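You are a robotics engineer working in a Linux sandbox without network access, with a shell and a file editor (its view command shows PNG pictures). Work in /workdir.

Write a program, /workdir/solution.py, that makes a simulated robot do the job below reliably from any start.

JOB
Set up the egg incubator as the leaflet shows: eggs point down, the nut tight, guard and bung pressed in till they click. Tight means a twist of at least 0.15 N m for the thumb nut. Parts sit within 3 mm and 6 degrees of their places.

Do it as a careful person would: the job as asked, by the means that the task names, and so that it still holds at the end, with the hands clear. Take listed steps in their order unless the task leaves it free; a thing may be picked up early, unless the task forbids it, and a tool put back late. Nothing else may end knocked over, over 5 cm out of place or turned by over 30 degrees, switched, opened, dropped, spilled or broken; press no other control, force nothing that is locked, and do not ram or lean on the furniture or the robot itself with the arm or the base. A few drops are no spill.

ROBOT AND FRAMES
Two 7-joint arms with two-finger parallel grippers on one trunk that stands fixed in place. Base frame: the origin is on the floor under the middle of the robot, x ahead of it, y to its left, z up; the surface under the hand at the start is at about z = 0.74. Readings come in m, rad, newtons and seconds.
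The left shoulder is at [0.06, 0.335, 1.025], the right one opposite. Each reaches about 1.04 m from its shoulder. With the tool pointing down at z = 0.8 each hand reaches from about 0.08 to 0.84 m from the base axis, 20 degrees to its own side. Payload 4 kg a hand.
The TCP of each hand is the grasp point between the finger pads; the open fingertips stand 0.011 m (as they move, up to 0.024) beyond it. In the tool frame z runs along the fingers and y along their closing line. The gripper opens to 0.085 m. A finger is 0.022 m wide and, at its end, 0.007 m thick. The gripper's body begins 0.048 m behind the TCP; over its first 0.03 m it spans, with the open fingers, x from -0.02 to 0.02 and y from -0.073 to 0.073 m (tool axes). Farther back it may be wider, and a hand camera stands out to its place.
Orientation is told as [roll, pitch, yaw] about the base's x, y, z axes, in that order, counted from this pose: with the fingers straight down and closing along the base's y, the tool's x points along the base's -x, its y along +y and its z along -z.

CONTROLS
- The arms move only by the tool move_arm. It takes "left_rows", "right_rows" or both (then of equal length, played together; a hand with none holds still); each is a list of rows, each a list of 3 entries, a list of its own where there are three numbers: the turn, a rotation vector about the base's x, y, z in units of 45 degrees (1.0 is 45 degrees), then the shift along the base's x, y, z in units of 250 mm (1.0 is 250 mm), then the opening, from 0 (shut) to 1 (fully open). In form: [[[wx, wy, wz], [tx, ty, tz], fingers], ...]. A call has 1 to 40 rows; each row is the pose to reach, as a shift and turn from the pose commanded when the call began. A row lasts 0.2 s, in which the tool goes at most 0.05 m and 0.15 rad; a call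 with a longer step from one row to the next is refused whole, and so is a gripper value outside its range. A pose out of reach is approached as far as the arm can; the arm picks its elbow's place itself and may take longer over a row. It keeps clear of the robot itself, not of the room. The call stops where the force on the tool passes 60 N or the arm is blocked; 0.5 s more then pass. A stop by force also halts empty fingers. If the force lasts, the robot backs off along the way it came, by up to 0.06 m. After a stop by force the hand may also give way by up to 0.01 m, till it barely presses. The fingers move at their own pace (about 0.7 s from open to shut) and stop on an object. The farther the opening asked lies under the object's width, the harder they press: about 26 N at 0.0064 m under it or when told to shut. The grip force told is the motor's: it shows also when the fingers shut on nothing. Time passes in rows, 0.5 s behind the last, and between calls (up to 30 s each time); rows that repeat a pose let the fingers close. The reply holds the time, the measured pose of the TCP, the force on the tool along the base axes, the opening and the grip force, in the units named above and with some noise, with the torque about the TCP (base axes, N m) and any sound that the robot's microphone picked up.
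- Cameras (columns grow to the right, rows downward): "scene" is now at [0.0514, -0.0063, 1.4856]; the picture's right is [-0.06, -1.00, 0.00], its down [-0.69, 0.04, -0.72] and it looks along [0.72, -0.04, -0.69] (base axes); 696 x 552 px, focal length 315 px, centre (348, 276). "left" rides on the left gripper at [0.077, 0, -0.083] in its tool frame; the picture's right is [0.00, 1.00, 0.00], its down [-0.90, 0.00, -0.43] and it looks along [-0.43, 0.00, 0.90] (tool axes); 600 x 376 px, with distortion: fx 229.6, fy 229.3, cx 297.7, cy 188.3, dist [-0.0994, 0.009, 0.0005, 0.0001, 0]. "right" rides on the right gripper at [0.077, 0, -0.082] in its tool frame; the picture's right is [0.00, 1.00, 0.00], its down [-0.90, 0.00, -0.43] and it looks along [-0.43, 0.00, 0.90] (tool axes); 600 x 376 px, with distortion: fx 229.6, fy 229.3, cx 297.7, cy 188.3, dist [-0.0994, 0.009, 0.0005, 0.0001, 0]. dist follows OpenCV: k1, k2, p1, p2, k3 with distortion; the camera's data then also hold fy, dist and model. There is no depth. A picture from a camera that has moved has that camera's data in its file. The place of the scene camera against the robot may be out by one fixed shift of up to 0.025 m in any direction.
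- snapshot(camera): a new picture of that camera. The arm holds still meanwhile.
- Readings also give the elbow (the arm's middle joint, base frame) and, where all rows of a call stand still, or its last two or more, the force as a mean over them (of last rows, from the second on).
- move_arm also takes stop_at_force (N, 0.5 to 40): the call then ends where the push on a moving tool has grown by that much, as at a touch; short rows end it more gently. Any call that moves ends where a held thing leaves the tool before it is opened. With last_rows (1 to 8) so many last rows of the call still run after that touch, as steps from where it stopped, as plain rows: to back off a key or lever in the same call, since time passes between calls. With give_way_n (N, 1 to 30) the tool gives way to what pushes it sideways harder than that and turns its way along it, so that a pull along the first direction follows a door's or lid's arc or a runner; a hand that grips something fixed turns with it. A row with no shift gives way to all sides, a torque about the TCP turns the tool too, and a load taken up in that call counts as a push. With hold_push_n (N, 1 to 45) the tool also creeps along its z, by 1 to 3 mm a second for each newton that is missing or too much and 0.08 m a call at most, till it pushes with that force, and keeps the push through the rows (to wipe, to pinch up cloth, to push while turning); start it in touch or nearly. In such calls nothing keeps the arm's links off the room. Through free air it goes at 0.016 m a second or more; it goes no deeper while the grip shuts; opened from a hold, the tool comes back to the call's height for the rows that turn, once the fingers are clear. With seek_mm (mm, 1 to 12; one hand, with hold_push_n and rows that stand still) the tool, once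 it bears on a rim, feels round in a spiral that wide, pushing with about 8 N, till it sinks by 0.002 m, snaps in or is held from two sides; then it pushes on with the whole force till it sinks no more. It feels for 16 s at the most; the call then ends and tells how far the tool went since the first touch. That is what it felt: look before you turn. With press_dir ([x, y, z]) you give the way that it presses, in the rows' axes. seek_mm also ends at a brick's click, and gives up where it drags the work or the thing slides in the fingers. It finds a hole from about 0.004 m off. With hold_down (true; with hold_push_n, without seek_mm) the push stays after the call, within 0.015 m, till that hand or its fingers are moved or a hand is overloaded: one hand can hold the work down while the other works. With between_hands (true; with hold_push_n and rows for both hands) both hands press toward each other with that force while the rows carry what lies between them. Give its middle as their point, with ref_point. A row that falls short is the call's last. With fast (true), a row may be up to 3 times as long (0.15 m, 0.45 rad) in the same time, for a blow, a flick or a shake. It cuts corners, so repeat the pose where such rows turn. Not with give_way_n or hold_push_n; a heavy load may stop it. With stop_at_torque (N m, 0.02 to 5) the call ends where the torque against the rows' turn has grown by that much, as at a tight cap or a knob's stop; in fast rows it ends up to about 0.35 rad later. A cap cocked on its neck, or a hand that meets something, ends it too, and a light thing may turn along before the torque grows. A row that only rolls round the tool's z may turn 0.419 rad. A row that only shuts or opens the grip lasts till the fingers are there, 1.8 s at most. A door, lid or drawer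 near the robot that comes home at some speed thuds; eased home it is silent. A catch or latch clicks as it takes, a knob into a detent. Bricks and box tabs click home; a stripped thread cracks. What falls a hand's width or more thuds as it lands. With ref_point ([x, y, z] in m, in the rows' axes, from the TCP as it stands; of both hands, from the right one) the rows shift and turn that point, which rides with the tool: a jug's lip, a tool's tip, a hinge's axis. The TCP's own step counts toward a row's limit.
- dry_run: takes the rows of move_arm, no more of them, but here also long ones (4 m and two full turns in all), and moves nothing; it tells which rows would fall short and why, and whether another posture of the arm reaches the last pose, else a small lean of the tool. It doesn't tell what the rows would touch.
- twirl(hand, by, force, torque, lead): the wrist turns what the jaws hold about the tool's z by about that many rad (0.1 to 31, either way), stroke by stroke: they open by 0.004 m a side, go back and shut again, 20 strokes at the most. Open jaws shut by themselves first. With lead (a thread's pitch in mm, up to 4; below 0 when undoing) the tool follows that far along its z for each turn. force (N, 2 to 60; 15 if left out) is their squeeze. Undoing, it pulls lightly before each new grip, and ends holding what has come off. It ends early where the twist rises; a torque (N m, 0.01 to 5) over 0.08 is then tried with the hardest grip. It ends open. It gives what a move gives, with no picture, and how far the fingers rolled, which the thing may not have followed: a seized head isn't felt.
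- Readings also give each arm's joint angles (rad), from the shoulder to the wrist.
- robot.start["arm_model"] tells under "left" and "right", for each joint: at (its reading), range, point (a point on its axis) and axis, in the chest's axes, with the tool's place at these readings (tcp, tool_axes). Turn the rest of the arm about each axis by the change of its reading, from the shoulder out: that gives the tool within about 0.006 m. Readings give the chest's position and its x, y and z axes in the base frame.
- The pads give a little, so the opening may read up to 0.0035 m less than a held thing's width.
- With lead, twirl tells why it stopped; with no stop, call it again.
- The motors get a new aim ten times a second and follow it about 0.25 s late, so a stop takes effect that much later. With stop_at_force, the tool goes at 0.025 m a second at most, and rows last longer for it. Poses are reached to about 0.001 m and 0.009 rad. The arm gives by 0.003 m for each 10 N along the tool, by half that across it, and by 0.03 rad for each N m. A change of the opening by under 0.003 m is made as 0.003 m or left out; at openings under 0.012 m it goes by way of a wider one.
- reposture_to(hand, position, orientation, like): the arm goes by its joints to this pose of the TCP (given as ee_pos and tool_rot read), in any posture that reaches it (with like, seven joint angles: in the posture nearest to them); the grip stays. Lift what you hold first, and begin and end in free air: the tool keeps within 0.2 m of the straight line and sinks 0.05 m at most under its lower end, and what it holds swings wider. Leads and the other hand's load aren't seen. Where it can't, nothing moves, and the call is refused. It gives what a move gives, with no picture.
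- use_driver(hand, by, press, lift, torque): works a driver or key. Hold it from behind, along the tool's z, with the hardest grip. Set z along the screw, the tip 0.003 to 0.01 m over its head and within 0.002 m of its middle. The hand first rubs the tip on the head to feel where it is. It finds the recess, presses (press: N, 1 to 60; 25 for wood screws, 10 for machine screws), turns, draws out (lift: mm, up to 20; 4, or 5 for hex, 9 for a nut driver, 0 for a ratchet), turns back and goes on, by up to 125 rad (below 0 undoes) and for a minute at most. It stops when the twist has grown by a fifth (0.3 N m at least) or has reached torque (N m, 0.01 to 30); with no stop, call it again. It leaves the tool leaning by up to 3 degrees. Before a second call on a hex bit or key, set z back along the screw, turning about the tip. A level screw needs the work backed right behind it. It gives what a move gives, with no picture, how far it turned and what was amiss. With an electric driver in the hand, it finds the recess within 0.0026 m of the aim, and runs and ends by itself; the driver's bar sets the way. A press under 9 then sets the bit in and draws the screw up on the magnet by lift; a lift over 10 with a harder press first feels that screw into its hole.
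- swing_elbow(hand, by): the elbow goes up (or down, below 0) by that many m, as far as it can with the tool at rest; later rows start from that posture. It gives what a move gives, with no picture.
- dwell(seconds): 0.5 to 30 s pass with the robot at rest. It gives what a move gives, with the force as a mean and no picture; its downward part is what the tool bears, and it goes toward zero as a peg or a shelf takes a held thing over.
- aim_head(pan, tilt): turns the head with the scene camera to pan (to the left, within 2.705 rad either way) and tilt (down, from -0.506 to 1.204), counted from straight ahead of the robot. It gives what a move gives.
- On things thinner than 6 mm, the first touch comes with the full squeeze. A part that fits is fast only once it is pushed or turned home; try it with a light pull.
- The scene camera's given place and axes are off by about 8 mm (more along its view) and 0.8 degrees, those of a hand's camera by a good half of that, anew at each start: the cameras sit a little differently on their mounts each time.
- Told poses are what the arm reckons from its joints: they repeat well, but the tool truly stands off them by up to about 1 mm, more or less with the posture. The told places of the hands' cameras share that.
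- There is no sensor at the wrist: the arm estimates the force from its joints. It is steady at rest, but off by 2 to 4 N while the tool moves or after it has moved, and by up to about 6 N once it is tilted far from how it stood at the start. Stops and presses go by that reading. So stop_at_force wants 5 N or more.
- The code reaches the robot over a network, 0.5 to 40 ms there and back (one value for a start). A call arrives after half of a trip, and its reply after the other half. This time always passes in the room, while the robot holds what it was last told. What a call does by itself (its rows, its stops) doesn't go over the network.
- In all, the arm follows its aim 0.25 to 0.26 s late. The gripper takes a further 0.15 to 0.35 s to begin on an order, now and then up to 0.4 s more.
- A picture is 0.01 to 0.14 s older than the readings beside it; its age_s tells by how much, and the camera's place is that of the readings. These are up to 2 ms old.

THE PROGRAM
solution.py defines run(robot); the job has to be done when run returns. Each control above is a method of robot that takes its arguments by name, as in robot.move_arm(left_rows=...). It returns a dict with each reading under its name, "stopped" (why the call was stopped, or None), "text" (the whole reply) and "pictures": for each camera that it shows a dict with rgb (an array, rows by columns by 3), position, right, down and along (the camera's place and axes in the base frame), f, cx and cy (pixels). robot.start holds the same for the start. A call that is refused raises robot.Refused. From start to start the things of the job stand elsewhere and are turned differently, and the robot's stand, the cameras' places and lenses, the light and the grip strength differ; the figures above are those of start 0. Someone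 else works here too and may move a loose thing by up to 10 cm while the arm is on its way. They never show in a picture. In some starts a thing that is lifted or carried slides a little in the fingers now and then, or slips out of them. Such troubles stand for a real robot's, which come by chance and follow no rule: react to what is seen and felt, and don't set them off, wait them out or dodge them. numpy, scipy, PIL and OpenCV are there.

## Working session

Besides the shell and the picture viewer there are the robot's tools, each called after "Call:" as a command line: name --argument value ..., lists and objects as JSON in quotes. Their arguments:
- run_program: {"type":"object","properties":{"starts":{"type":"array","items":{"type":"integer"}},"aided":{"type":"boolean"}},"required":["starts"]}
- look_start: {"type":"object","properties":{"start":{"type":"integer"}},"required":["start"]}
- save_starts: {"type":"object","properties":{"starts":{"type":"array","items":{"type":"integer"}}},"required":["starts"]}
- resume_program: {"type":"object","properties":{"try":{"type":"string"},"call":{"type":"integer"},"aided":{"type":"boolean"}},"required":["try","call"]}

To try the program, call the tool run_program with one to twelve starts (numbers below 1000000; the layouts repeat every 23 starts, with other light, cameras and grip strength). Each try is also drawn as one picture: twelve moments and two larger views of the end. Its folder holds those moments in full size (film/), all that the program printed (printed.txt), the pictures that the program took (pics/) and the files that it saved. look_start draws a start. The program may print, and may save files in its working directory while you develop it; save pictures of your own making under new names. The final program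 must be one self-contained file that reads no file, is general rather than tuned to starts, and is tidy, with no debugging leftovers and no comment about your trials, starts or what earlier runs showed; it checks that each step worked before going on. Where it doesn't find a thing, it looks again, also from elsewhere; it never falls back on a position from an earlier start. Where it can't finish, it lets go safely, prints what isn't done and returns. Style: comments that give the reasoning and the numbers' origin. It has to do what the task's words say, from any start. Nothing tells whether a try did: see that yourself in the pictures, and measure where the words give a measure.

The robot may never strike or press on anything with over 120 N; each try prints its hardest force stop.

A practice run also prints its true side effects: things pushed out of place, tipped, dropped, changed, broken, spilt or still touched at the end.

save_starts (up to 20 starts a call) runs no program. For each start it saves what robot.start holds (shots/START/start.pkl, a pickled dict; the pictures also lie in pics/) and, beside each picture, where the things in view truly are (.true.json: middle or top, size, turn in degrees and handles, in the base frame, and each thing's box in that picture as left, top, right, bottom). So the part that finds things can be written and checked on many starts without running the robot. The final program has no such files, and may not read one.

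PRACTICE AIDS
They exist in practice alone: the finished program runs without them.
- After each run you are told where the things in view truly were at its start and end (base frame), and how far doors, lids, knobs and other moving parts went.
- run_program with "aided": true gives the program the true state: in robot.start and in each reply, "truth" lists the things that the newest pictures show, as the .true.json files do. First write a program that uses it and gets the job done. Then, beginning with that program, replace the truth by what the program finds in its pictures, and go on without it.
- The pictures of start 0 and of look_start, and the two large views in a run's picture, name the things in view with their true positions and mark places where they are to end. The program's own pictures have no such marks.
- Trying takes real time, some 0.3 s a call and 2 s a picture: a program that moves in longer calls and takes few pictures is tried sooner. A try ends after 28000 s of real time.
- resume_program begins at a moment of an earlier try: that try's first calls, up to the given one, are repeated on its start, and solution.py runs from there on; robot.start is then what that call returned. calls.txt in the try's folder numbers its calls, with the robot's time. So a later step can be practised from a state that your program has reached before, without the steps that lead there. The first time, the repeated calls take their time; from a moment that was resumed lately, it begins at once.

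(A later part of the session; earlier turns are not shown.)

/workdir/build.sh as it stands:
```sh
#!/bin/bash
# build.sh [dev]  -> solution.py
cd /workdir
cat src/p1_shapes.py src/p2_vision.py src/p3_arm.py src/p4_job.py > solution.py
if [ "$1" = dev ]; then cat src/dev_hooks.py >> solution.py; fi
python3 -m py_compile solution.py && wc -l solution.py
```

Call:
run_program --starts '[5007,5008,5009,5010,5011,5012]'

```text
start 5007: the program ran to its end; ended at 876 s after 401 calls; force stops 0; side effects: none; picture: runs/068_start5007/film.png
truly, at the start (base frame, m): incubator base middle [0.505, -0.091, 0.772], turned 1.0 degrees; water pot middle [0.382, 0.054, 0.758], turned -10.0 degrees; egg plate middle [0.484, -0.293, 0.757], turned -16.0 degrees; hatching egg middle [0.755, -0.439, 0.768], turned 12.0 degrees; hatching egg middle [0.825, -0.356, 0.768], turned 107.0 degrees; hatching egg middle [0.758, -0.194, 0.768], turned -26.0 degrees; hatching egg middle [0.54, -0.453, 0.768], turned 44.0 degrees; hatching egg middle [0.678, -0.263, 0.78], turned -1.0 degrees; hatching egg middle [0.679, -0.558, 0.768], turned 40.0 degrees; incubator cover middle [0.548, 0.362, 0.784], turned 165.0 degrees; thermometer middle [0.55, -0.572, 0.755], turned -60.0 degrees; pot guard middle [0.731, 0.178, 0.752], turned -150.0 degrees; thumb nut middle [0.508, 0.125, 0.751], turned -28.0 degrees; filler bung middle [0.704, -0.051, 0.75], turned 112.0 degrees; egg stand middle [0.71, -0.325, 0.755], turned -90.0 degrees; thermometer block middle [0.64, -0.475, 0.755], turned -90.0 degrees
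truly, at the end (base frame, m): incubator base middle [0.506, -0.091, 0.772], turned 1.0 degrees; water pot middle [0.406, -0.092, 0.78], turned 36.0 degrees; egg plate middle [0.536, -0.09, 0.799], turned 0.0 degrees; hatching egg middle [0.599, -0.122, 0.798], turned -136.0 degrees; hatching egg middle [0.474, -0.058, 0.798], turned 46.0 degrees; hatching egg middle [0.598, -0.058, 0.798], turned -56.0 degrees; hatching egg middle [0.536, -0.122, 0.798], turned -120.0 degrees; hatching egg middle [0.474, -0.123, 0.798], turned 90.0 degrees; hatching egg middle [0.536, -0.058, 0.798], turned -94.0 degrees; incubator cover middle [0.505, -0.09, 0.826], turned 1.0 degrees; thermometer middle [0.599, -0.09, 0.839], turned -166.0 degrees; pot guard middle [0.406, -0.092, 0.804], turned 76.0 degrees; thumb nut middle [0.567, -0.09, 0.799], turned -74.0 degrees; filler bung middle [0.405, -0.092, 0.854], turned 37.0 degrees; thermometer block middle [0.64, -0.475, 0.755], turned -90.0 degrees; queen cage middle [0.52, 0.975, 0.772], turned -90.0 degrees
Setback: the egg is not where it was.
The incubator is set up.

start 5008: the program ran to its end; ended at 791 s after 353 calls; force stops 0; side effects: none; picture: runs/068_start5008/film.png
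truly, at the start (base frame, m): incubator base middle [0.639, 0.009, 0.772], turned 113.0 degrees; water pot middle [0.507, 0.26, 0.758], turned -18.0 degrees; egg plate middle [0.447, -0.277, 0.757], turned -71.0 degrees; hatching egg middle [0.742, -0.398, 0.768], turned -14.0 degrees; hatching egg middle [0.799, -0.314, 0.768], turned -78.0 degrees; hatching egg middle [0.628, -0.507, 0.768], turned -119.0 degrees; hatching egg middle [0.441, -0.061, 0.768], turned 148.0 degrees; hatching egg middle [0.543, -0.441, 0.768], turned -30.0 degrees; hatching egg middle [0.735, -0.465, 0.768], turned 86.0 degrees; incubator cover middle [0.57, 0.443, 0.784], turned -21.0 degrees; thermometer middle [0.6, -0.365, 0.769], turned -98.0 degrees; pot guard middle [0.336, 0.02, 0.752], turned -148.0 degrees; thumb nut middle [0.637, 0.209, 0.751], turned 68.0 degrees; filler bung middle [0.807, 0.235, 0.75], turned 98.0 degrees; thermometer block middle [0.599, -0.365, 0.755], turned -98.0 degrees; egg stand middle [0.71, -0.275, 0.755], turned -90.0 degrees
truly, at the end (base frame, m): incubator base middle [0.639, 0.009, 0.772], turned 113.0 degrees; water pot middle [0.678, -0.082, 0.78], turned -147.0 degrees; egg plate middle [0.627, 0.037, 0.799], turned 114.0 degrees; hatching egg middle [0.631, 0.106, 0.798], turned 144.0 degrees; hatching egg middle [0.681, -0.007, 0.798], turned -99.0 degrees; hatching egg middle [0.623, -0.033, 0.798], turned 114.0 degrees; hatching egg middle [0.656, 0.05, 0.798], turned -52.0 degrees; hatching egg middle [0.598, 0.024, 0.798], turned 129.0 degrees; hatching egg middle [0.573, 0.08, 0.798], turned 170.0 degrees; incubator cover middle [0.639, 0.01, 0.826], turned 113.0 degrees; thermometer middle [0.602, 0.098, 0.839], turned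 -102.0 degrees; pot guard middle [0.678, -0.082, 0.804], turned 25.0 degrees; thumb nut middle [0.615, 0.065, 0.799], turned 145.0 degrees; filler bung middle [0.678, -0.082, 0.854], turned 76.0 degrees; thermometer block middle [0.6, -0.365, 0.755], turned -98.0 degrees
Setback: the nut is not between the fingers.
The incubator is set up.

start 5009: the program ran to its end; ended at 928 s after 437 calls; force stops 0; side effects: none; picture: runs/068_start5009/film.png
truly, at the start (base frame, m): incubator base middle [0.405, -0.075, 0.772], turned 108.0 degrees; water pot middle [0.388, 0.135, 0.758], turned 94.0 degrees; egg plate middle [0.469, -0.407, 0.757], turned -106.0 degrees; hatching egg middle [0.734, -0.186, 0.768], turned 112.0 degrees; hatching egg middle [0.823, -0.367, 0.768], turned -23.0 degrees; hatching egg middle [0.737, -0.45, 0.768], turned -115.0 degrees; hatching egg middle [0.605, -0.208, 0.768], turned 99.0 degrees; hatching egg middle [0.718, -0.083, 0.768], turned 137.0 degrees; hatching egg middle [0.582, -0.098, 0.768], turned -152.0 degrees; incubator cover middle [0.683, 0.3, 0.784], turned 163.0 degrees; thermometer middle [0.543, -0.523, 0.763], turned -172.0 degrees; pot guard middle [0.652, 0.028, 0.752], turned 176.0 degrees; thumb nut middle [0.795, -0.164, 0.751], turned 120.0 degrees; filler bung middle [0.681, 0.087, 0.75], turned -3.0 degrees; egg stand middle [0.71, -0.325, 0.755], turned -90.0 degrees; thermometer block middle [0.627, -0.463, 0.755], turned -91.0 degrees
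truly, at the end (base frame, m): incubator base middle [0.405, -0.075, 0.772], turned 109.0 degrees; water pot middle [0.436, -0.17, 0.78], turned 101.0 degrees; egg plate middle [0.395, -0.046, 0.799], turned 109.0 degrees; hatching egg middle [0.346, 0.003, 0.798], turned -178.0 degrees; hatching egg middle [0.385, -0.115, 0.798], turned 85.0 degrees; hatching egg middle [0.406, 0.023, 0.798], turned 41.0 degrees; hatching egg middle [0.426, -0.036, 0.798], turned 161.0 degrees; hatching egg middle [0.445, -0.094, 0.798], turned -131.0 degrees; hatching egg middle [0.365, -0.056, 0.798], turned -89.0 degrees; incubator cover middle [0.404, -0.075, 0.826], turned 109.0 degrees; thermometer middle [0.373, 0.015, 0.839], turned -87.0 degrees; pot guard middle [0.436, -0.17, 0.804], turned 75.0 degrees; thumb nut middle [0.385, -0.017, 0.799], turned -145.0 degrees; filler bung middle [0.436, -0.17, 0.854], turned 167.0 degrees; thermometer block middle [0.627, -0.463, 0.755], turned -91.0 degrees; cage block middle [0.52, 0.975, 0.755], turned -90.0 degrees
Setback: there is no free way for the right hand.
Setback: the thermometer slipped out of the fingers.
The incubator is set up.

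start 5010: the program ran to its end; ended at 793 s after 358 calls; force stops 0; side effects: none; picture: runs/068_start5010/film.png
truly, at the start (base frame, m): incubator base middle [0.443, -0.03, 0.772], turned -5.0 degrees; water pot middle [0.561, 0.166, 0.758], turned 4.0 degrees; egg plate middle [0.422, -0.276, 0.757], turned -117.0 degrees; hatching egg middle [0.723, 0.001, 0.768], turned 94.0 degrees; hatching egg middle [0.728, -0.513, 0.768], turned -88.0 degrees; hatching egg middle [0.754, -0.221, 0.768], turned -6.0 degrees; hatching egg middle [0.575, -0.515, 0.768], turned 104.0 degrees; hatching egg middle [0.594, -0.6, 0.768], turned 75.0 degrees; hatching egg middle [0.842, -0.386, 0.768], turned -140.0 degrees; incubator cover middle [0.63, 0.338, 0.784], turned -157.0 degrees; thermometer middle [0.734, -0.604, 0.755], turned -112.0 degrees; pot guard middle [0.679, 0.127, 0.752], turned -153.0 degrees; thumb nut middle [0.687, -0.152, 0.751], turned -6.0 degrees; filler bung middle [0.706, 0.061, 0.75], turned -64.0 degrees; egg stand middle [0.71, -0.375, 0.755], turned -90.0 degrees; thermometer block middle [0.64, -0.525, 0.755], turned -90.0 degrees
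truly, at the end (base frame, m): incubator base middle [0.443, -0.03, 0.772], turned -6.0 degrees; water pot middle [0.343, -0.02, 0.78], turned 88.0 degrees; egg plate middle [0.473, -0.033, 0.799], turned -5.0 degrees; hatching egg middle [0.538, -0.007, 0.798], turned -2.0 degrees; hatching egg middle [0.409, -0.059, 0.798], turned 161.0 degrees; hatching egg middle [0.532, -0.071, 0.798], turned -71.0 degrees; hatching egg middle [0.476, -0.001, 0.798], turned -155.0 degrees; hatching egg middle [0.47, -0.065, 0.798], turned -95.0 degrees; hatching egg middle [0.415, 0.004, 0.798], turned 167.0 degrees; incubator cover middle [0.442, -0.031, 0.826], turned -6.0 degrees; thermometer middle [0.536, -0.04, 0.839], turned -140.0 degrees; pot guard middle [0.343, -0.02, 0.804], turned 6.0 degrees; thumb nut middle [0.503, -0.036, 0.799], turned 16.0 degrees; filler bung middle [0.342, -0.021, 0.854], turned 171.0 degrees; thermometer block middle [0.64, -0.525, 0.755], turned -90.0 degrees; queen cage middle [0.52, 0.925, 0.772], turned -90.0 degrees
The incubator is set up.

start 5011: the program ran to its end; ended at 865 s after 392 calls; force stops 0; side effects: none; picture: runs/068_start5011/film.png
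truly, at the start (base frame, m): incubator base middle [0.585, -0.1, 0.772], turned -90.0 degrees; water pot middle [0.72, 0.035, 0.758], turned 22.0 degrees; egg plate middle [0.474, -0.382, 0.757], turned 164.0 degrees; hatching egg middle [0.469, -0.137, 0.768], turned -87.0 degrees; hatching egg middle [0.715, -0.537, 0.768], turned 166.0 degrees; hatching egg middle [0.834, -0.37, 0.768], turned -145.0 degrees; hatching egg middle [0.557, -0.555, 0.768], turned 101.0 degrees; hatching egg middle [0.71, -0.215, 0.768], turned 53.0 degrees; hatching egg middle [0.677, -0.444, 0.78], turned -90.0 degrees; incubator cover middle [0.613, 0.284, 0.784], turned -30.0 degrees; thermometer middle [0.784, -0.242, 0.755], turned -114.0 degrees; pot guard middle [0.339, -0.07, 0.752], turned 126.0 degrees; thumb nut middle [0.749, 0.118, 0.751], turned -178.0 degrees; filler bung middle [0.529, 0.109, 0.75], turned -11.0 degrees; egg stand middle [0.71, -0.382, 0.755], turned -90.0 degrees; thermometer block middle [0.64, -0.525, 0.755], turned -90.0 degrees
truly, at the end (base frame, m): incubator base middle [0.585, -0.1, 0.772], turned -90.0 degrees; water pot middle [0.585, 0.0, 0.78], turned 82.0 degrees; egg plate middle [0.585, -0.13, 0.799], turned -90.0 degrees; hatching egg middle [0.553, -0.068, 0.798], turned 1.0 degrees; hatching egg middle [0.617, -0.192, 0.798], turned 135.0 degrees; hatching egg middle [0.617, -0.068, 0.798], turned -55.0 degrees; hatching egg middle [0.553, -0.13, 0.798], turned -154.0 degrees; hatching egg middle [0.617, -0.13, 0.798], turned 83.0 degrees; hatching egg middle [0.553, -0.192, 0.798], turned 60.0 degrees; incubator cover middle [0.584, -0.101, 0.826], turned -90.0 degrees; thermometer middle [0.584, -0.196, 0.839], turned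 120.0 degrees; pot guard middle [0.585, 0.0, 0.804], turned 58.0 degrees; thumb nut middle [0.585, -0.161, 0.799], turned 119.0 degrees; filler bung middle [0.584, -0.001, 0.854], turned -102.0 degrees; thermometer block middle [0.64, -0.525, 0.755], turned -90.0 degrees; queen cage middle [0.52, 0.925, 0.772], turned -90.0 degrees
Setback: the thermometer is not between the fingers.
Setback: the thermometer slipped out of the fingers.
The incubator is set up.

start 5012: the program ran to its end; ended at 743 s after 343 calls; force stops 0; side effects: none; picture: runs/068_start5012/film.png
truly, at the start (base frame, m): incubator base middle [0.585, -0.05, 0.772], turned -90.0 degrees; water pot middle [0.432, -0.035, 0.758], turned 173.0 degrees; egg plate middle [0.381, -0.3, 0.757], turned -87.0 degrees; hatching egg middle [0.774, -0.08, 0.768], turned 37.0 degrees; hatching egg middle [0.826, -0.359, 0.768], turned 89.0 degrees; hatching egg middle [0.631, -0.557, 0.768], turned -150.0 degrees; hatching egg middle [0.703, -0.119, 0.768], turned 88.0 degrees; hatching egg middle [0.76, -0.473, 0.768], turned -138.0 degrees; hatching egg middle [0.628, -0.278, 0.768], turned 155.0 degrees; incubator cover middle [0.705, 0.35, 0.784], turned -21.0 degrees; thermometer middle [0.508, -0.512, 0.755], turned 83.0 degrees; pot guard middle [0.485, 0.13, 0.752], turned -93.0 degrees; thumb nut middle [0.697, 0.115, 0.751], turned -97.0 degrees; filler bung middle [0.747, 0.007, 0.75], turned 39.0 degrees; egg stand middle [0.708, -0.332, 0.755], turned -91.0 degrees; thermometer block middle [0.64, -0.475, 0.755], turned -90.0 degrees
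truly, at the end (base frame, m): incubator base middle [0.585, -0.051, 0.772], turned -90.0 degrees; water pot middle [0.585, 0.049, 0.78], turned -96.0 degrees; egg plate middle [0.585, -0.08, 0.799], turned -90.0 degrees; hatching egg middle [0.553, -0.142, 0.798], turned 67.0 degrees; hatching egg middle [0.617, -0.019, 0.798], turned 179.0 degrees; hatching egg middle [0.553, -0.08, 0.798], turned -45.0 degrees; hatching egg middle [0.617, -0.081, 0.798], turned 104.0 degrees; hatching egg middle [0.553, -0.018, 0.798], turned -3.0 degrees; hatching egg middle [0.617, -0.143, 0.798], turned 93.0 degrees; incubator cover middle [0.585, -0.051, 0.826], turned -90.0 degrees; thermometer middle [0.586, -0.147, 0.839], turned -166.0 degrees; pot guard middle [0.585, 0.049, 0.804], turned -137.0 degrees; thumb nut middle [0.585, -0.112, 0.799], turned -82.0 degrees; filler bung middle [0.584, 0.049, 0.854], turned -37.0 degrees; thermometer block middle [0.64, -0.475, 0.755], turned -90.0 degrees; queen cage middle [0.52, 0.975, 0.772], turned -90.0 degrees
The incubator is set up.
```

```bash
cd /workdir && ls runs/068_start5009 runs/068_start5009/film; cat dev/margins.py | head -50; head -5 runs/068_start5009/calls.txt | cut -c1-300; cat dev/slips.py | head -30
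```

```text
runs/068_start5009:
calls.txt
film
film.png
pics
printed.txt
solution.py

runs/068_start5009/film:
00_0s.png
01_28s.png
02_81s.png
03_112s.png
04_148s.png
05_187s.png
06_251s.png
07_348s.png
08_509s.png
09_631s.png
10_782s.png
11_928s.png
import re,glob,sys,collections,numpy as np
S=collections.defaultdict(list)
for f in sorted(sum([glob.glob(f'/workdir/runs/{g}/log.txt') for g in sys.argv[1:]],[])):
    name=f.split('/')[3].replace('_start','/'); step=''
    for l in open(f):
        n=l.split()[0]; tag=f'{name}:{n}'
        if m:=re.search(r'STEP (\d+)',l):
            step=m[1]
            if step=='1': S['survey calls (neg)'].append((-int(n),tag))
        if m:=re.search(r'refit \[[^]]*\] (\w+):([\d.]+)',l):
            if float(m[2])>0.05: S['refit '+m[1]].append((float(m[2]),tag))
        if m:=re.search(r'LOST (\w+):.*rate ([\d.]+)',l): S['LOST (neg rate)'].append((-float(m[2]),tag+m[1]))
        if m:=re.search(r'inspect (\w+):([\d.]+).* t([\d.]+).*off seat \(([^)]*)\)',l):
            S['inspect '+m[1]].append((float(m[2]),tag)); o=eval(m[4]); S['off (neg)'].append((-round(np.hypot(*o[:2]),1),tag+m[1])); S['tilt (neg)'].append((-float(m[3]),tag+m[1]))
        if m:=re.search(r'lower (\w+) False',l): S['lower False'].append((0,tag+m[1]))
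        if m:=re.search(r'PLAN (\w+) .*cost ([\d.]+) w (\d+) room (\d+)',l): S['cost (neg)'].append((-float(m[2]),tag+m[1]+m[4]))
        if re.search(r'\. (swing|repos)|REFUSED|DRAWN',l): S['elbow'].append((0,tag+l.split()[3]))
        if m:=re.search(r'calib \w+ base:([\d.]+)',l): S['calib'].append((float(m[1]),tag))
for k in sorted(S):
    v=sorted(S[k]); print(k,len(v),'|',' '.join(f'{a:g}@{b}' for a,b in v[:(12 if k in('lower False','elbow') else 4)]))
1 4.8 s move_arm
2 7.3 s move_arm
3 9.6 s move_arm
4 9.6 s snapshot
5 11.5 s move_arm
import re,glob,sys,numpy as np
rows=[]
for f in sorted(glob.glob('/workdir/runs/*/log.txt')):
    L=open(f).read().split('\n')
    if any('FAULT' in l for l in L): continue
    kind=None
    for i,l in enumerate(L):
        if m:=re.search(r'PLAN (\w+) \(([^)]*)\)',l): kind=m[1]; origin=np.array(eval(m[2])); z0=None
        m=re.search(r'\. move_ ([lr]) (\d+) (\{.*?\})? ?\(([^)]*)\) \(([^)]*)\) F .* op ([\d.]+) ([\d.]+)',l)
        if m and kind:
            p=np.array(eval(m[4]))
            if z0 is None and float(m[7])>8 and m[2]=='1': z0=p[2]
            if 'left the tool' in l and z0:
                for l2 in L[i:]:
                    if m2:=re.search(r'PLAN '+kind+r' \(([^)]*)\)',l2): q=np.array(eval(m2[1])); break
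                else: q=np.array([np.nan]*3)
                t=next((re.search(r' t([\d.]+)',l3)[1] for l3 in L[L.index(l2):] if 'refit' in l3 and kind+':' in l3),'?')
                rows.append((kind,f.split('/')[3],round(p[2]-z0),round(np.linalg.norm((p-origin)[:2])),round(np.linalg.norm((q-p)[:2]),0),q[2],t,eval(m[5])[1]))
for r in sorted(rows): print('%-12s %-13s up %4d carried %4d went %5.0f z %5.0f tilt %s pitch %.0f'%r)
```

View /workdir/runs/068_start5009/film.png

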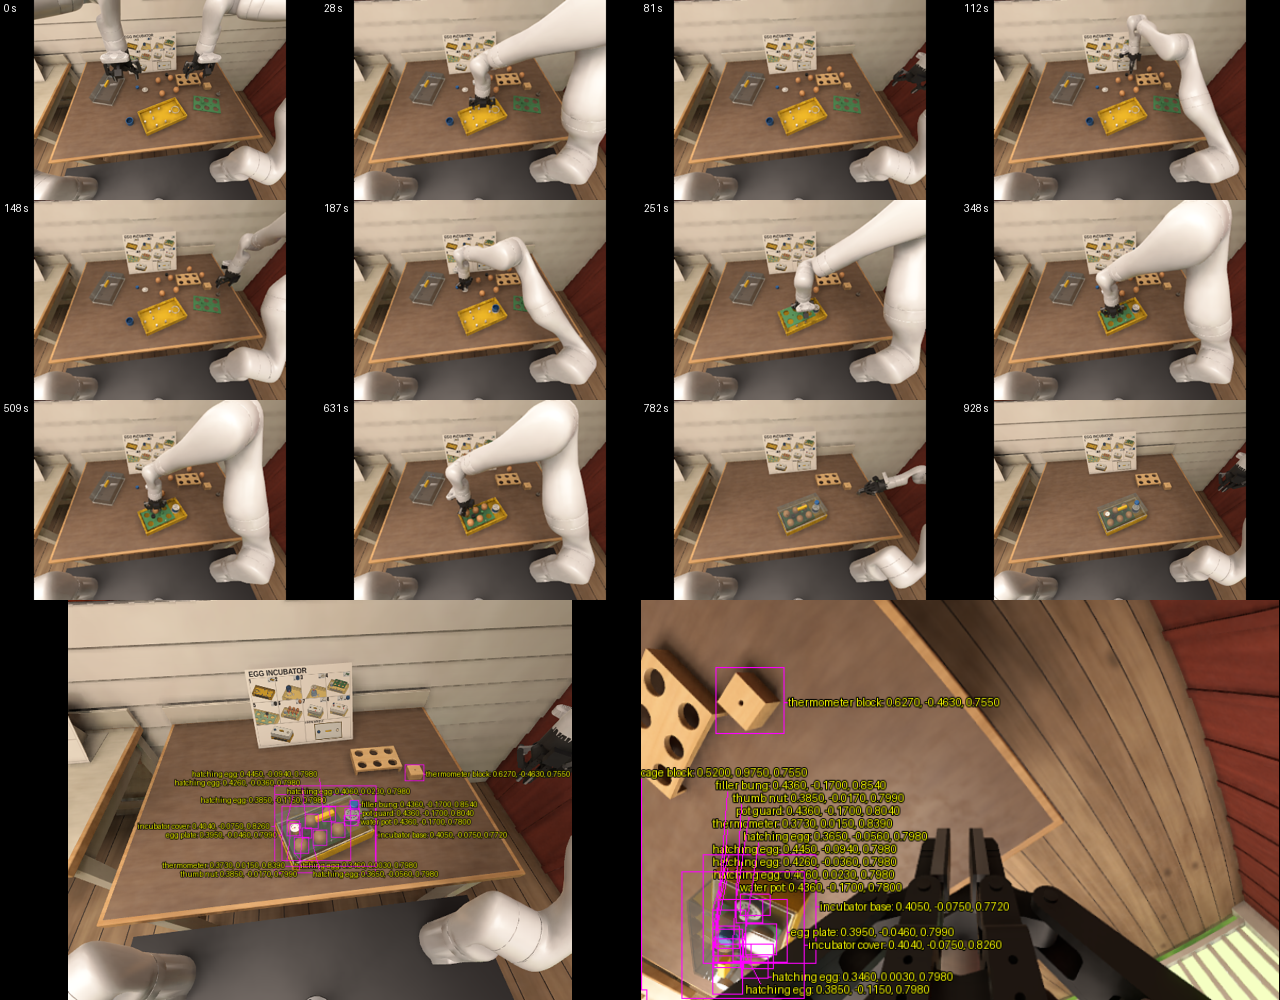

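```bash
cd /workdir && ./build.sh dev
```

```text
2070 solution.py
```

Call:
run_program --starts '[5009]' --aided true

```text
start 5009: the program ran to its end; ended at 890 s after 425 calls; force stops 0; side effects: none; picture: runs/069_start5009/film.png
truly, at the start (base frame, m): incubator base middle [0.405, -0.075, 0.772], turned 108.0 degrees; water pot middle [0.388, 0.135, 0.758], turned 94.0 degrees; egg plate middle [0.469, -0.407, 0.757], turned -106.0 degrees; hatching egg middle [0.734, -0.186, 0.768], turned 112.0 degrees; hatching egg middle [0.823, -0.367, 0.768], turned -23.0 degrees; hatching egg middle [0.737, -0.45, 0.768], turned -115.0 degrees; hatching egg middle [0.605, -0.208, 0.768], turned 99.0 degrees; hatching egg middle [0.718, -0.083, 0.768], turned 137.0 degrees; hatching egg middle [0.582, -0.098, 0.768], turned -152.0 degrees; incubator cover middle [0.683, 0.3, 0.784], turned 163.0 degrees; thermometer middle [0.543, -0.523, 0.763], turned -172.0 degrees; pot guard middle [0.652, 0.028, 0.752], turned 176.0 degrees; thumb nut middle [0.795, -0.164, 0.751], turned 120.0 degrees; filler bung middle [0.681, 0.087, 0.75], turned -3.0 degrees; egg stand middle [0.71, -0.325, 0.755], turned -90.0 degrees; thermometer block middle [0.627, -0.463, 0.755], turned -91.0 degrees
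truly, at the end (base frame, m): incubator base middle [0.405, -0.075, 0.772], turned 109.0 degrees; water pot middle [0.436, -0.169, 0.78], turned -108.0 degrees; egg plate middle [0.395, -0.046, 0.799], turned 109.0 degrees; hatching egg middle [0.405, 0.023, 0.798], turned 100.0 degrees; hatching egg middle [0.446, -0.094, 0.798], turned 116.0 degrees; hatching egg middle [0.385, -0.115, 0.798], turned -97.0 degrees; hatching egg middle [0.426, -0.036, 0.798], turned 164.0 degrees; hatching egg middle [0.345, 0.002, 0.798], turned -100.0 degrees; hatching egg middle [0.365, -0.056, 0.798], turned -87.0 degrees; incubator cover middle [0.405, -0.076, 0.826], turned 109.0 degrees; thermometer middle [0.375, 0.014, 0.839], turned -116.0 degrees; pot guard middle [0.436, -0.169, 0.804], turned 75.0 degrees; thumb nut middle [0.385, -0.017, 0.799], turned -162.0 degrees; filler bung middle [0.437, -0.171, 0.854], turned 151.0 degrees; thermometer block middle [0.627, -0.463, 0.755], turned -91.0 degrees; cage block middle [0.52, 0.975, 0.755], turned -90.0 degrees
Setback: the plate is not between the fingers.
Setback: there is no free way for the right hand.
done sim 886 cpu 64 real 969
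```

```bash
cd /workdir && cp solution_067.py solution.py; n=$(grep -n "no free way" runs/069_start5009/log.txt | head -1 | cut -d: -f1); sed -n "$((n-30)),$((n+30))p" runs/069_start5009/log.txt | grep -v "   thing " | cut -c1-210
```

```text
 314  698.4    . move_ l 6 {'stop_at_force': 7} (439.0,-169.4,881.6) (-0.2,-7.2,-146.2) F (-0.2,2.3,3.3) op 26.8 24.9 q    
 314  698.4 lower bung True before (-0.2,-0.2,12.7) (-0.3,-0.3,-0.3) after (0.3,-0.0,6.1) F (-0.2,2.3,3.3) 
 315  699.9    . move_ l 1  (439.0,-169.3,881.7) (-0.3,-7.2,-146.1) F (1.2,0.9,-1.3) op 33.6 0.2 q    
 316  699.9 look left
 317  701.7    . move_ l 6  (439.2,-169.5,949.1) (-0.2,-7.1,-146.1) F (0.2,0.8,-2.4) op 33.6 0.1 q    
 318  701.7 look left
 318  701.7 refit [316, 318] cover:0.65(405.3,-75.9,781.2) t0.0 err(0.3,0.1,-0.8) T0 dy-0.5 moved (-0.4,-0.4,-0.1)
 318  701.7 inspect bung:0.82(437.6,-170.7,851.2) t0.2 err(0.6,0.3,-0.8) T1 off seat (0.6,-0.0,7.9) dyaw -0.1
 319  706.7    . move_ l 20  (402.9,621.6,979.5) (-0.1,-0.4,-140.3) F (-0.1,1.6,-1.3) op 33.6 0.0 q (-0.2,0.5,0.8,1.6,-0.4,1.2,0.4)   
 320  709.7    . move_ r 12  (437.0,-171.3,963.7) (0.0,-0.2,-150.0) F (2.3,0.1,1.4) op 11.6 0.0 q (0.2,0.3,-0.3,1.7,0.1,1.1,0.0)   
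 321  709.7 look right
 321  709.7 refit [321] bung:0.82(436.0,-170.4,850.2) t0.2 err(-1.0,0.6,-1.8) T1 moved (-1.6,0.3,0.0)
 322  710.9    . move_ r 1  (437.0,-171.1,963.8) (-0.1,-0.1,-150.0) F (2.2,0.4,1.3) op 0.0 21.3 q    
 323  712.2    . move_ r 4  (436.3,-170.4,904.9) (0.2,0.1,-150.0) F (0.8,-0.2,0.6) op 0.0 20.9 q    
 324  713.1    . move_ r 2  (436.2,-169.9,898.2) (0.2,0.2,-150.0) F (0.1,-0.9,0.4) op 0.0 21.4 q    
 325  718.3    . move_ r 26 {'stop_at_force': 30} (434.3,-171.9,887.9) (-0.3,0.2,-150.0) F (0.3,1.4,2.6) op 0.0 16.0 q   stopped in row 23 (right hand): the force on the tool changed by as much as was asked; th
 326  720.0    . move_ r 6  (433.7,-171.3,957.8) (-0.1,-0.1,-149.9) F (0.3,0.9,0.2) op 0.0 21.0 q    
 326  720.0 STEP 13 the thermometer cpu 56 real 789
 326  720.0 PLAN thermometer (542.0,-521.4,786.7) right cost 18.8 w 3 room 12 Thing (420.0,-519.7,754.5) t90 1.3s
 327  724.9    . move_ r 15  (537.8,-535.5,852.9) (0.1,52.5,-104.9) F (0.5,0.4,-1.1) op 14.8 0.0 q (-1.2,1.2,-0.9,1.2,0.0,1.3,1.9)   
 328  724.9 look right
 328  724.9 refit [328] thermometer:0.75(542.9,-520.5,786.7) t180.0 err(-0.1,2.5,0.2) T180 moved (0.9,0.9,0.0)
 329  725.9    . move_ r 2  (539.8,-534.5,840.0) (-0.1,52.5,-105.0) F (0.1,-0.7,-0.5) op 14.8 0.1 q    
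 330  726.8    . move_ r 2  (538.8,-534.2,829.4) (-0.1,52.5,-105.1) F (0.1,0.3,0.4) op 14.8 0.1 q    
 331  729.5    . move_ r 11 {'stop_at_force': 10} (539.3,-533.7,783.6) (-0.1,52.5,-105.1) F (-0.1,-0.6,0.7) op 14.8 0.1 q    
 332  729.5 look right
 332  729.5 refit [332] thermometer:0.62(542.8,-521.5,786.9) t179.6 err(-0.1,1.6,0.4) T180 moved (-0.0,-0.8,0.2)
 332  729.5 refit [328, 332] thermometer:0.70(542.9,-520.8,786.2) t180.0 err(-0.1,2.2,-0.3) T180 moved (0.0,-0.3,-0.5)
 333  730.9    . move_ r 1  (539.3,-533.7,783.8) (-0.1,52.5,-105.1) F (-0.1,-0.5,1.0) op 4.4 22.6 q    
 334  732.6    . move_ r 6  (539.1,-534.4,854.3) (-0.1,52.5,-105.1) F (0.1,0.9,-0.6) op 4.4 22.5 q    
 334  732.6 PRINT Setback: there is no free way for the right hand.
 335  734.6    . move_ r 5  (539.3,-533.7,900.0) (-0.1,52.5,-105.0) F (-0.6,-1.0,-1.4) op 4.4 22.5 q    
 336  736.2    . move_ r 5  (539.9,-534.2,853.7) (-0.1,52.5,-105.0) F (0.2,1.6,0.2) op 4.4 22.6 q    
 337  736.2 look right
 337  736.2 load thermometer:0.00(543.3,-521.2,856.1) t180.0 err(0.3,1.8,-0.4) T180 px 0.08 slip (-0.0,-0.0,0.1) (-0.0,-0.1,0.0) illus (-0.6,0.0,0.6) (-0.0,0.3,-0.0) 
 338  740.1    . move_ r 17 {'stop_at_force': 7} (539.2,-533.3,789.5) (-0.1,52.5,-105.1) F (-0.3,0.9,-1.0) op 4.4 23.2 q    
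 339  742.2    . move_ r 8 {'stop_at_force': 5} (539.8,-534.0,783.9) (0.0,52.6,-105.0) F (0.0,-0.3,2.2) op 4.4 22.6 q    
 340  743.6    . move_ r 1  (540.1,-534.0,782.8) (0.0,52.6,-105.0) F (0.4,0.2,-0.3) op 10.0 0.1 q    
 341  745.4    . move_ r 6  (539.4,-534.4,852.9) (0.1,52.6,-105.0) F (-0.1,-0.3,-0.8) op 10.0 0.0 q    
 342  747.9    . move_ r 10  (542.7,-521.1,940.1) (0.0,0.0,-91.3) F (1.9,0.5,0.9) op 85.2 0.1 q (-0.8,0.7,-0.7,1.4,0.4,1.2,1.6)   
 343  747.9 look right
 344  751.8    . move_ r 16  (542.6,-520.7,939.7) (0.0,-0.1,159.0) F (0.6,0.0,0.3) op 85.2 0.1 q (-0.5,0.6,-0.2,1.4,0.1,1.2,-0.1)   
 345  751.8 look right
 345  751.8 refit [343, 345] block:0.91(627.2,-461.5,740.0) t0.0 err(0.2,1.5,0.0) T0 moved (1.0,0.3,0.0)
 345  751.8 refit [345, 343] thermometer:0.75(542.9,-520.9,786.2) t180.0 err(-0.1,2.1,-0.3) T180 moved (-0.0,-0.1,0.0)
 345  751.8 refit [343, 345] cover:0.11(405.3,-75.9,781.2) t0.0 err(0.3,0.1,-0.8) T0 dy-0.5 moved (0.0,0.0,0.0)
```

```bash
cd /workdir && n=$(grep -n "no free way" runs/069_start5009/log.txt | head -1 | cut -d: -f1); sed -n "$((n+31)),\$p" runs/069_start5009/log.txt | grep -v "   thing " | grep "PLAN\|PRINT\|load \|inspect\|lower\|stop_at\|swing\|repos" | cut -c1-210; grep -l "no free way" runs/*/printed.txt
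```

```text
 345  751.8 PLAN thermometer (542.9,-520.9,786.2) right cost 19.0 w 3 room 12 Thing (420.0,-519.7,754.5) t90 1.3s
 350  762.6    . move_ r 11 {'stop_at_force': 10} (550.6,-509.0,786.6) (-0.2,45.0,60.1) F (0.9,-0.4,0.0) op 14.8 0.1 q    
 355  771.0 load thermometer:0.00(420.4,-519.8,823.7) t90.2 err(0.2,1.7,0.6) T90 px 0.41 slip (-0.0,1.3,-0.4) (-0.1,-0.2,-0.1) illus (0.8,0.0,-1.0) (0.1,-0.1,0.1) 
 356  775.0    . move_ r 17 {'stop_at_force': 7} (419.8,-519.4,775.5) (-0.3,-44.8,89.9) F (1.0,0.2,-0.4) op 4.8 22.3 q    
 357  777.5    . move_ r 9 {'stop_at_force': 5} (420.1,-520.3,769.6) (-0.4,-45.8,90.1) F (-0.4,0.5,0.8) op 4.8 23.1 q   stopped in row 9 (right hand): the force on the tool changed by as much as was asked; the 
 359  780.5 PLAN thermometer (420.0,-519.7,754.5) left cost 8.9 w 30 room 12 Seat (375.2,14.2,816.2) t0 0.3s
 365  795.6    . move_ l 11 {'stop_at_force': 10} (418.1,-465.9,768.9) (-0.1,44.7,90.7) F (1.2,-0.3,-1.0) op 41.6 0.1 q    
 370  808.0 load thermometer:0.00(375.2,14.0,885.7) t0.1 err(0.2,0.0,1.2) T1 px 2.62 slip (1.3,0.4,-1.5) (-0.1,7.5,0.1) illus (-1.0,-0.0,1.0) (-0.0,-1.2,-0.0) APPLIED thermometer:0.00(381.4,15.9,884.5) t7.5 err
 371  810.8    . move_ l 10 {'stop_at_force': 12} (389.8,18.8,917.4) (-1.1,-52.6,-160.5) F (1.0,-0.8,-0.5) op 29.2 17.4 q    
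 372  810.8 load thermometer:0.00(375.6,13.8,863.3) t0.5 err(3.5,0.9,-1.2) T7 px 0.44 slip (1.3,0.4,0.0) (-0.0,1.6,0.0) illus (-1.0,-0.0,1.0) (-0.0,-1.2,-0.0) 
 376  815.8    . move_ l 30 {'stop_at_force': 5} (389.5,18.9,902.7) (-1.5,-53.1,-160.2) F (0.4,-0.5,2.1) op 29.2 17.3 q   stopped in row 7 (left hand): the force on the tool changed by as much as was asked; the
 376  815.8 lower thermometer False before (0.3,0.2,35.8) (-0.3,0.3,0.1) after (0.4,0.1,32.2) F (0.4,-0.5,2.1) stop
 377  817.1    . move_ l 4 {'stop_at_force': 12} (388.9,19.0,917.4) (-1.9,-52.3,-159.8) F (1.5,0.4,0.5) op 29.2 17.1 q    
 378  817.1 load thermometer:0.00(374.8,14.5,863.2) t0.5 err(3.7,1.4,-1.3) T7 px 0.46 slip (1.3,0.4,0.0) (0.0,1.6,0.0) illus (-1.0,-0.0,1.0) (-0.0,-1.2,-0.0) 
 382  822.7    . move_ l 31 {'stop_at_force': 5} (389.2,18.9,903.1) (-1.2,-52.6,-160.4) F (1.5,-0.5,0.4) op 29.2 17.3 q   stopped in row 9 (left hand): the force on the tool changed by as much as was asked; the
 382  822.7 lower thermometer False before (-0.0,-0.1,36.6) (-0.3,-0.4,0.2) after (0.1,-0.0,32.6) F (1.5,-0.5,0.4) stop
 383  824.0    . move_ l 4 {'stop_at_force': 12} (389.3,18.6,917.3) (-2.4,-52.8,-159.4) F (1.2,0.2,-0.9) op 29.2 17.5 q    
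 387  828.8    . move_ l 30 {'stop_at_force': 5} (391.5,19.2,902.8) (-2.2,-52.9,-159.6) F (0.8,0.0,1.1) op 29.2 17.9 q   stopped in row 8 (left hand): the force on the tool changed by as much as was asked; the 
 387  828.8 lower thermometer False before (-0.0,0.4,35.8) (0.2,0.1,0.1) after (0.2,0.3,32.3) F (0.8,0.0,1.1) stop
 388  830.1    . move_ l 4 {'stop_at_force': 12} (389.0,18.6,917.5) (-2.2,-52.9,-159.6) F (0.0,-0.8,-0.7) op 29.2 17.7 q    
 392  835.0    . move_ l 30 {'stop_at_force': 5} (390.4,20.7,902.7) (-2.2,-52.9,-159.6) F (0.8,-0.7,1.0) op 29.2 17.6 q   stopped in row 8 (left hand): the force on the tool changed by as much as was asked; the
 392  835.0 lower thermometer False before (-0.0,-0.3,35.8) (0.2,0.1,0.2) after (0.2,-0.1,32.2) F (0.8,-0.7,1.0) stop
 393  836.5    . move_ l 5 {'stop_at_force': 12} (388.2,19.1,917.6) (-1.5,-53.0,-160.6) F (1.2,-0.2,0.0) op 29.2 17.0 q    
 397  841.3    . move_ l 31 {'stop_at_force': 5} (388.5,21.0,903.1) (-1.1,-52.7,-160.4) F (0.6,-0.1,0.1) op 29.2 17.3 q   stopped in row 8 (left hand): the force on the tool changed by as much as was asked; the
 397  841.3 lower thermometer False before (0.4,0.2,36.1) (-0.3,-0.4,0.3) after (0.5,0.2,32.6) F (0.6,-0.1,0.1) stop
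 398  842.6    . move_ l 4 {'stop_at_force': 12} (389.2,19.3,917.3) (-1.9,-53.0,-160.2) F (1.3,-0.1,-1.0) op 29.2 17.4 q    
 402  847.5    . move_ l 30 {'stop_at_force': 5} (387.4,18.9,902.8) (-1.8,-53.2,-159.8) F (1.1,-0.3,1.7) op 29.2 17.3 q   stopped in row 8 (left hand): the force on the tool changed by as much as was asked; the
 402  847.5 lower thermometer False before (0.2,-0.1,35.9) (-0.0,0.2,0.3) after (0.5,-0.0,32.3) F (1.1,-0.3,1.7) stop
 403  848.8    . move_ l 4 {'stop_at_force': 12} (389.0,19.0,917.9) (-1.4,-52.6,-160.6) F (1.7,0.3,0.1) op 29.2 17.4 q    
 407  853.5    . move_ l 30 {'stop_at_force': 5} (388.1,17.3,902.7) (-1.5,-53.0,-160.3) F (0.1,0.9,2.6) op 29.2 17.1 q   stopped in row 8 (left hand): the force on the tool changed by as much as was asked; the 
 407  853.5 lower thermometer False before (-0.0,0.5,35.4) (-0.3,0.2,0.0) after (0.1,0.3,32.2) F (0.1,0.9,2.6) stop
 408  854.9    . move_ l 4 {'stop_at_force': 12} (389.8,19.2,917.2) (-1.9,-52.3,-160.0) F (1.3,-0.5,1.2) op 29.2 17.7 q    
 412  859.6    . move_ l 31 {'stop_at_force': 5} (390.0,16.8,903.0) (-1.9,-52.6,-160.0) F (1.6,-1.7,0.8) op 29.2 17.9 q   stopped in row 8 (left hand): the force on the tool changed by as much as was asked; the
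 412  859.6 lower thermometer False before (-0.3,0.5,36.2) (-0.3,0.1,-0.0) after (-0.2,-0.2,32.5) F (1.6,-1.7,0.8) stop
 413  860.9    . move_ l 4 {'stop_at_force': 12} (388.7,19.4,917.4) (-1.9,-52.6,-160.0) F (1.7,-0.4,-0.1) op 29.2 17.6 q    
 417  870.2    . move_ l 30 {'stop_at_force': 5} (392.7,19.1,877.9) (-2.6,-52.7,-159.5) F (0.7,3.6,2.0) op 29.2 17.5 q    
 417  870.2 lower thermometer True before (0.2,-0.0,35.8) (-0.2,-0.2,0.1) after (-0.8,0.2,7.4) F (0.7,3.6,2.0) 
 424  886.1 inspect thermometer:0.60(375.3,14.6,816.1) t0.2 err(0.2,0.5,0.6) T0 off seat (0.3,0.1,-0.6) dyaw 0.0
 424  886.1 PRINT done sim 886 cpu 64 real 969
runs/011_start2/printed.txt
runs/068_start5009/printed.txt
runs/069_start5009/printed.txt
```

```bash
cd /workdir && ./build.sh && cmp solution.py solution_067.py
```

```text
1927 solution.py
```

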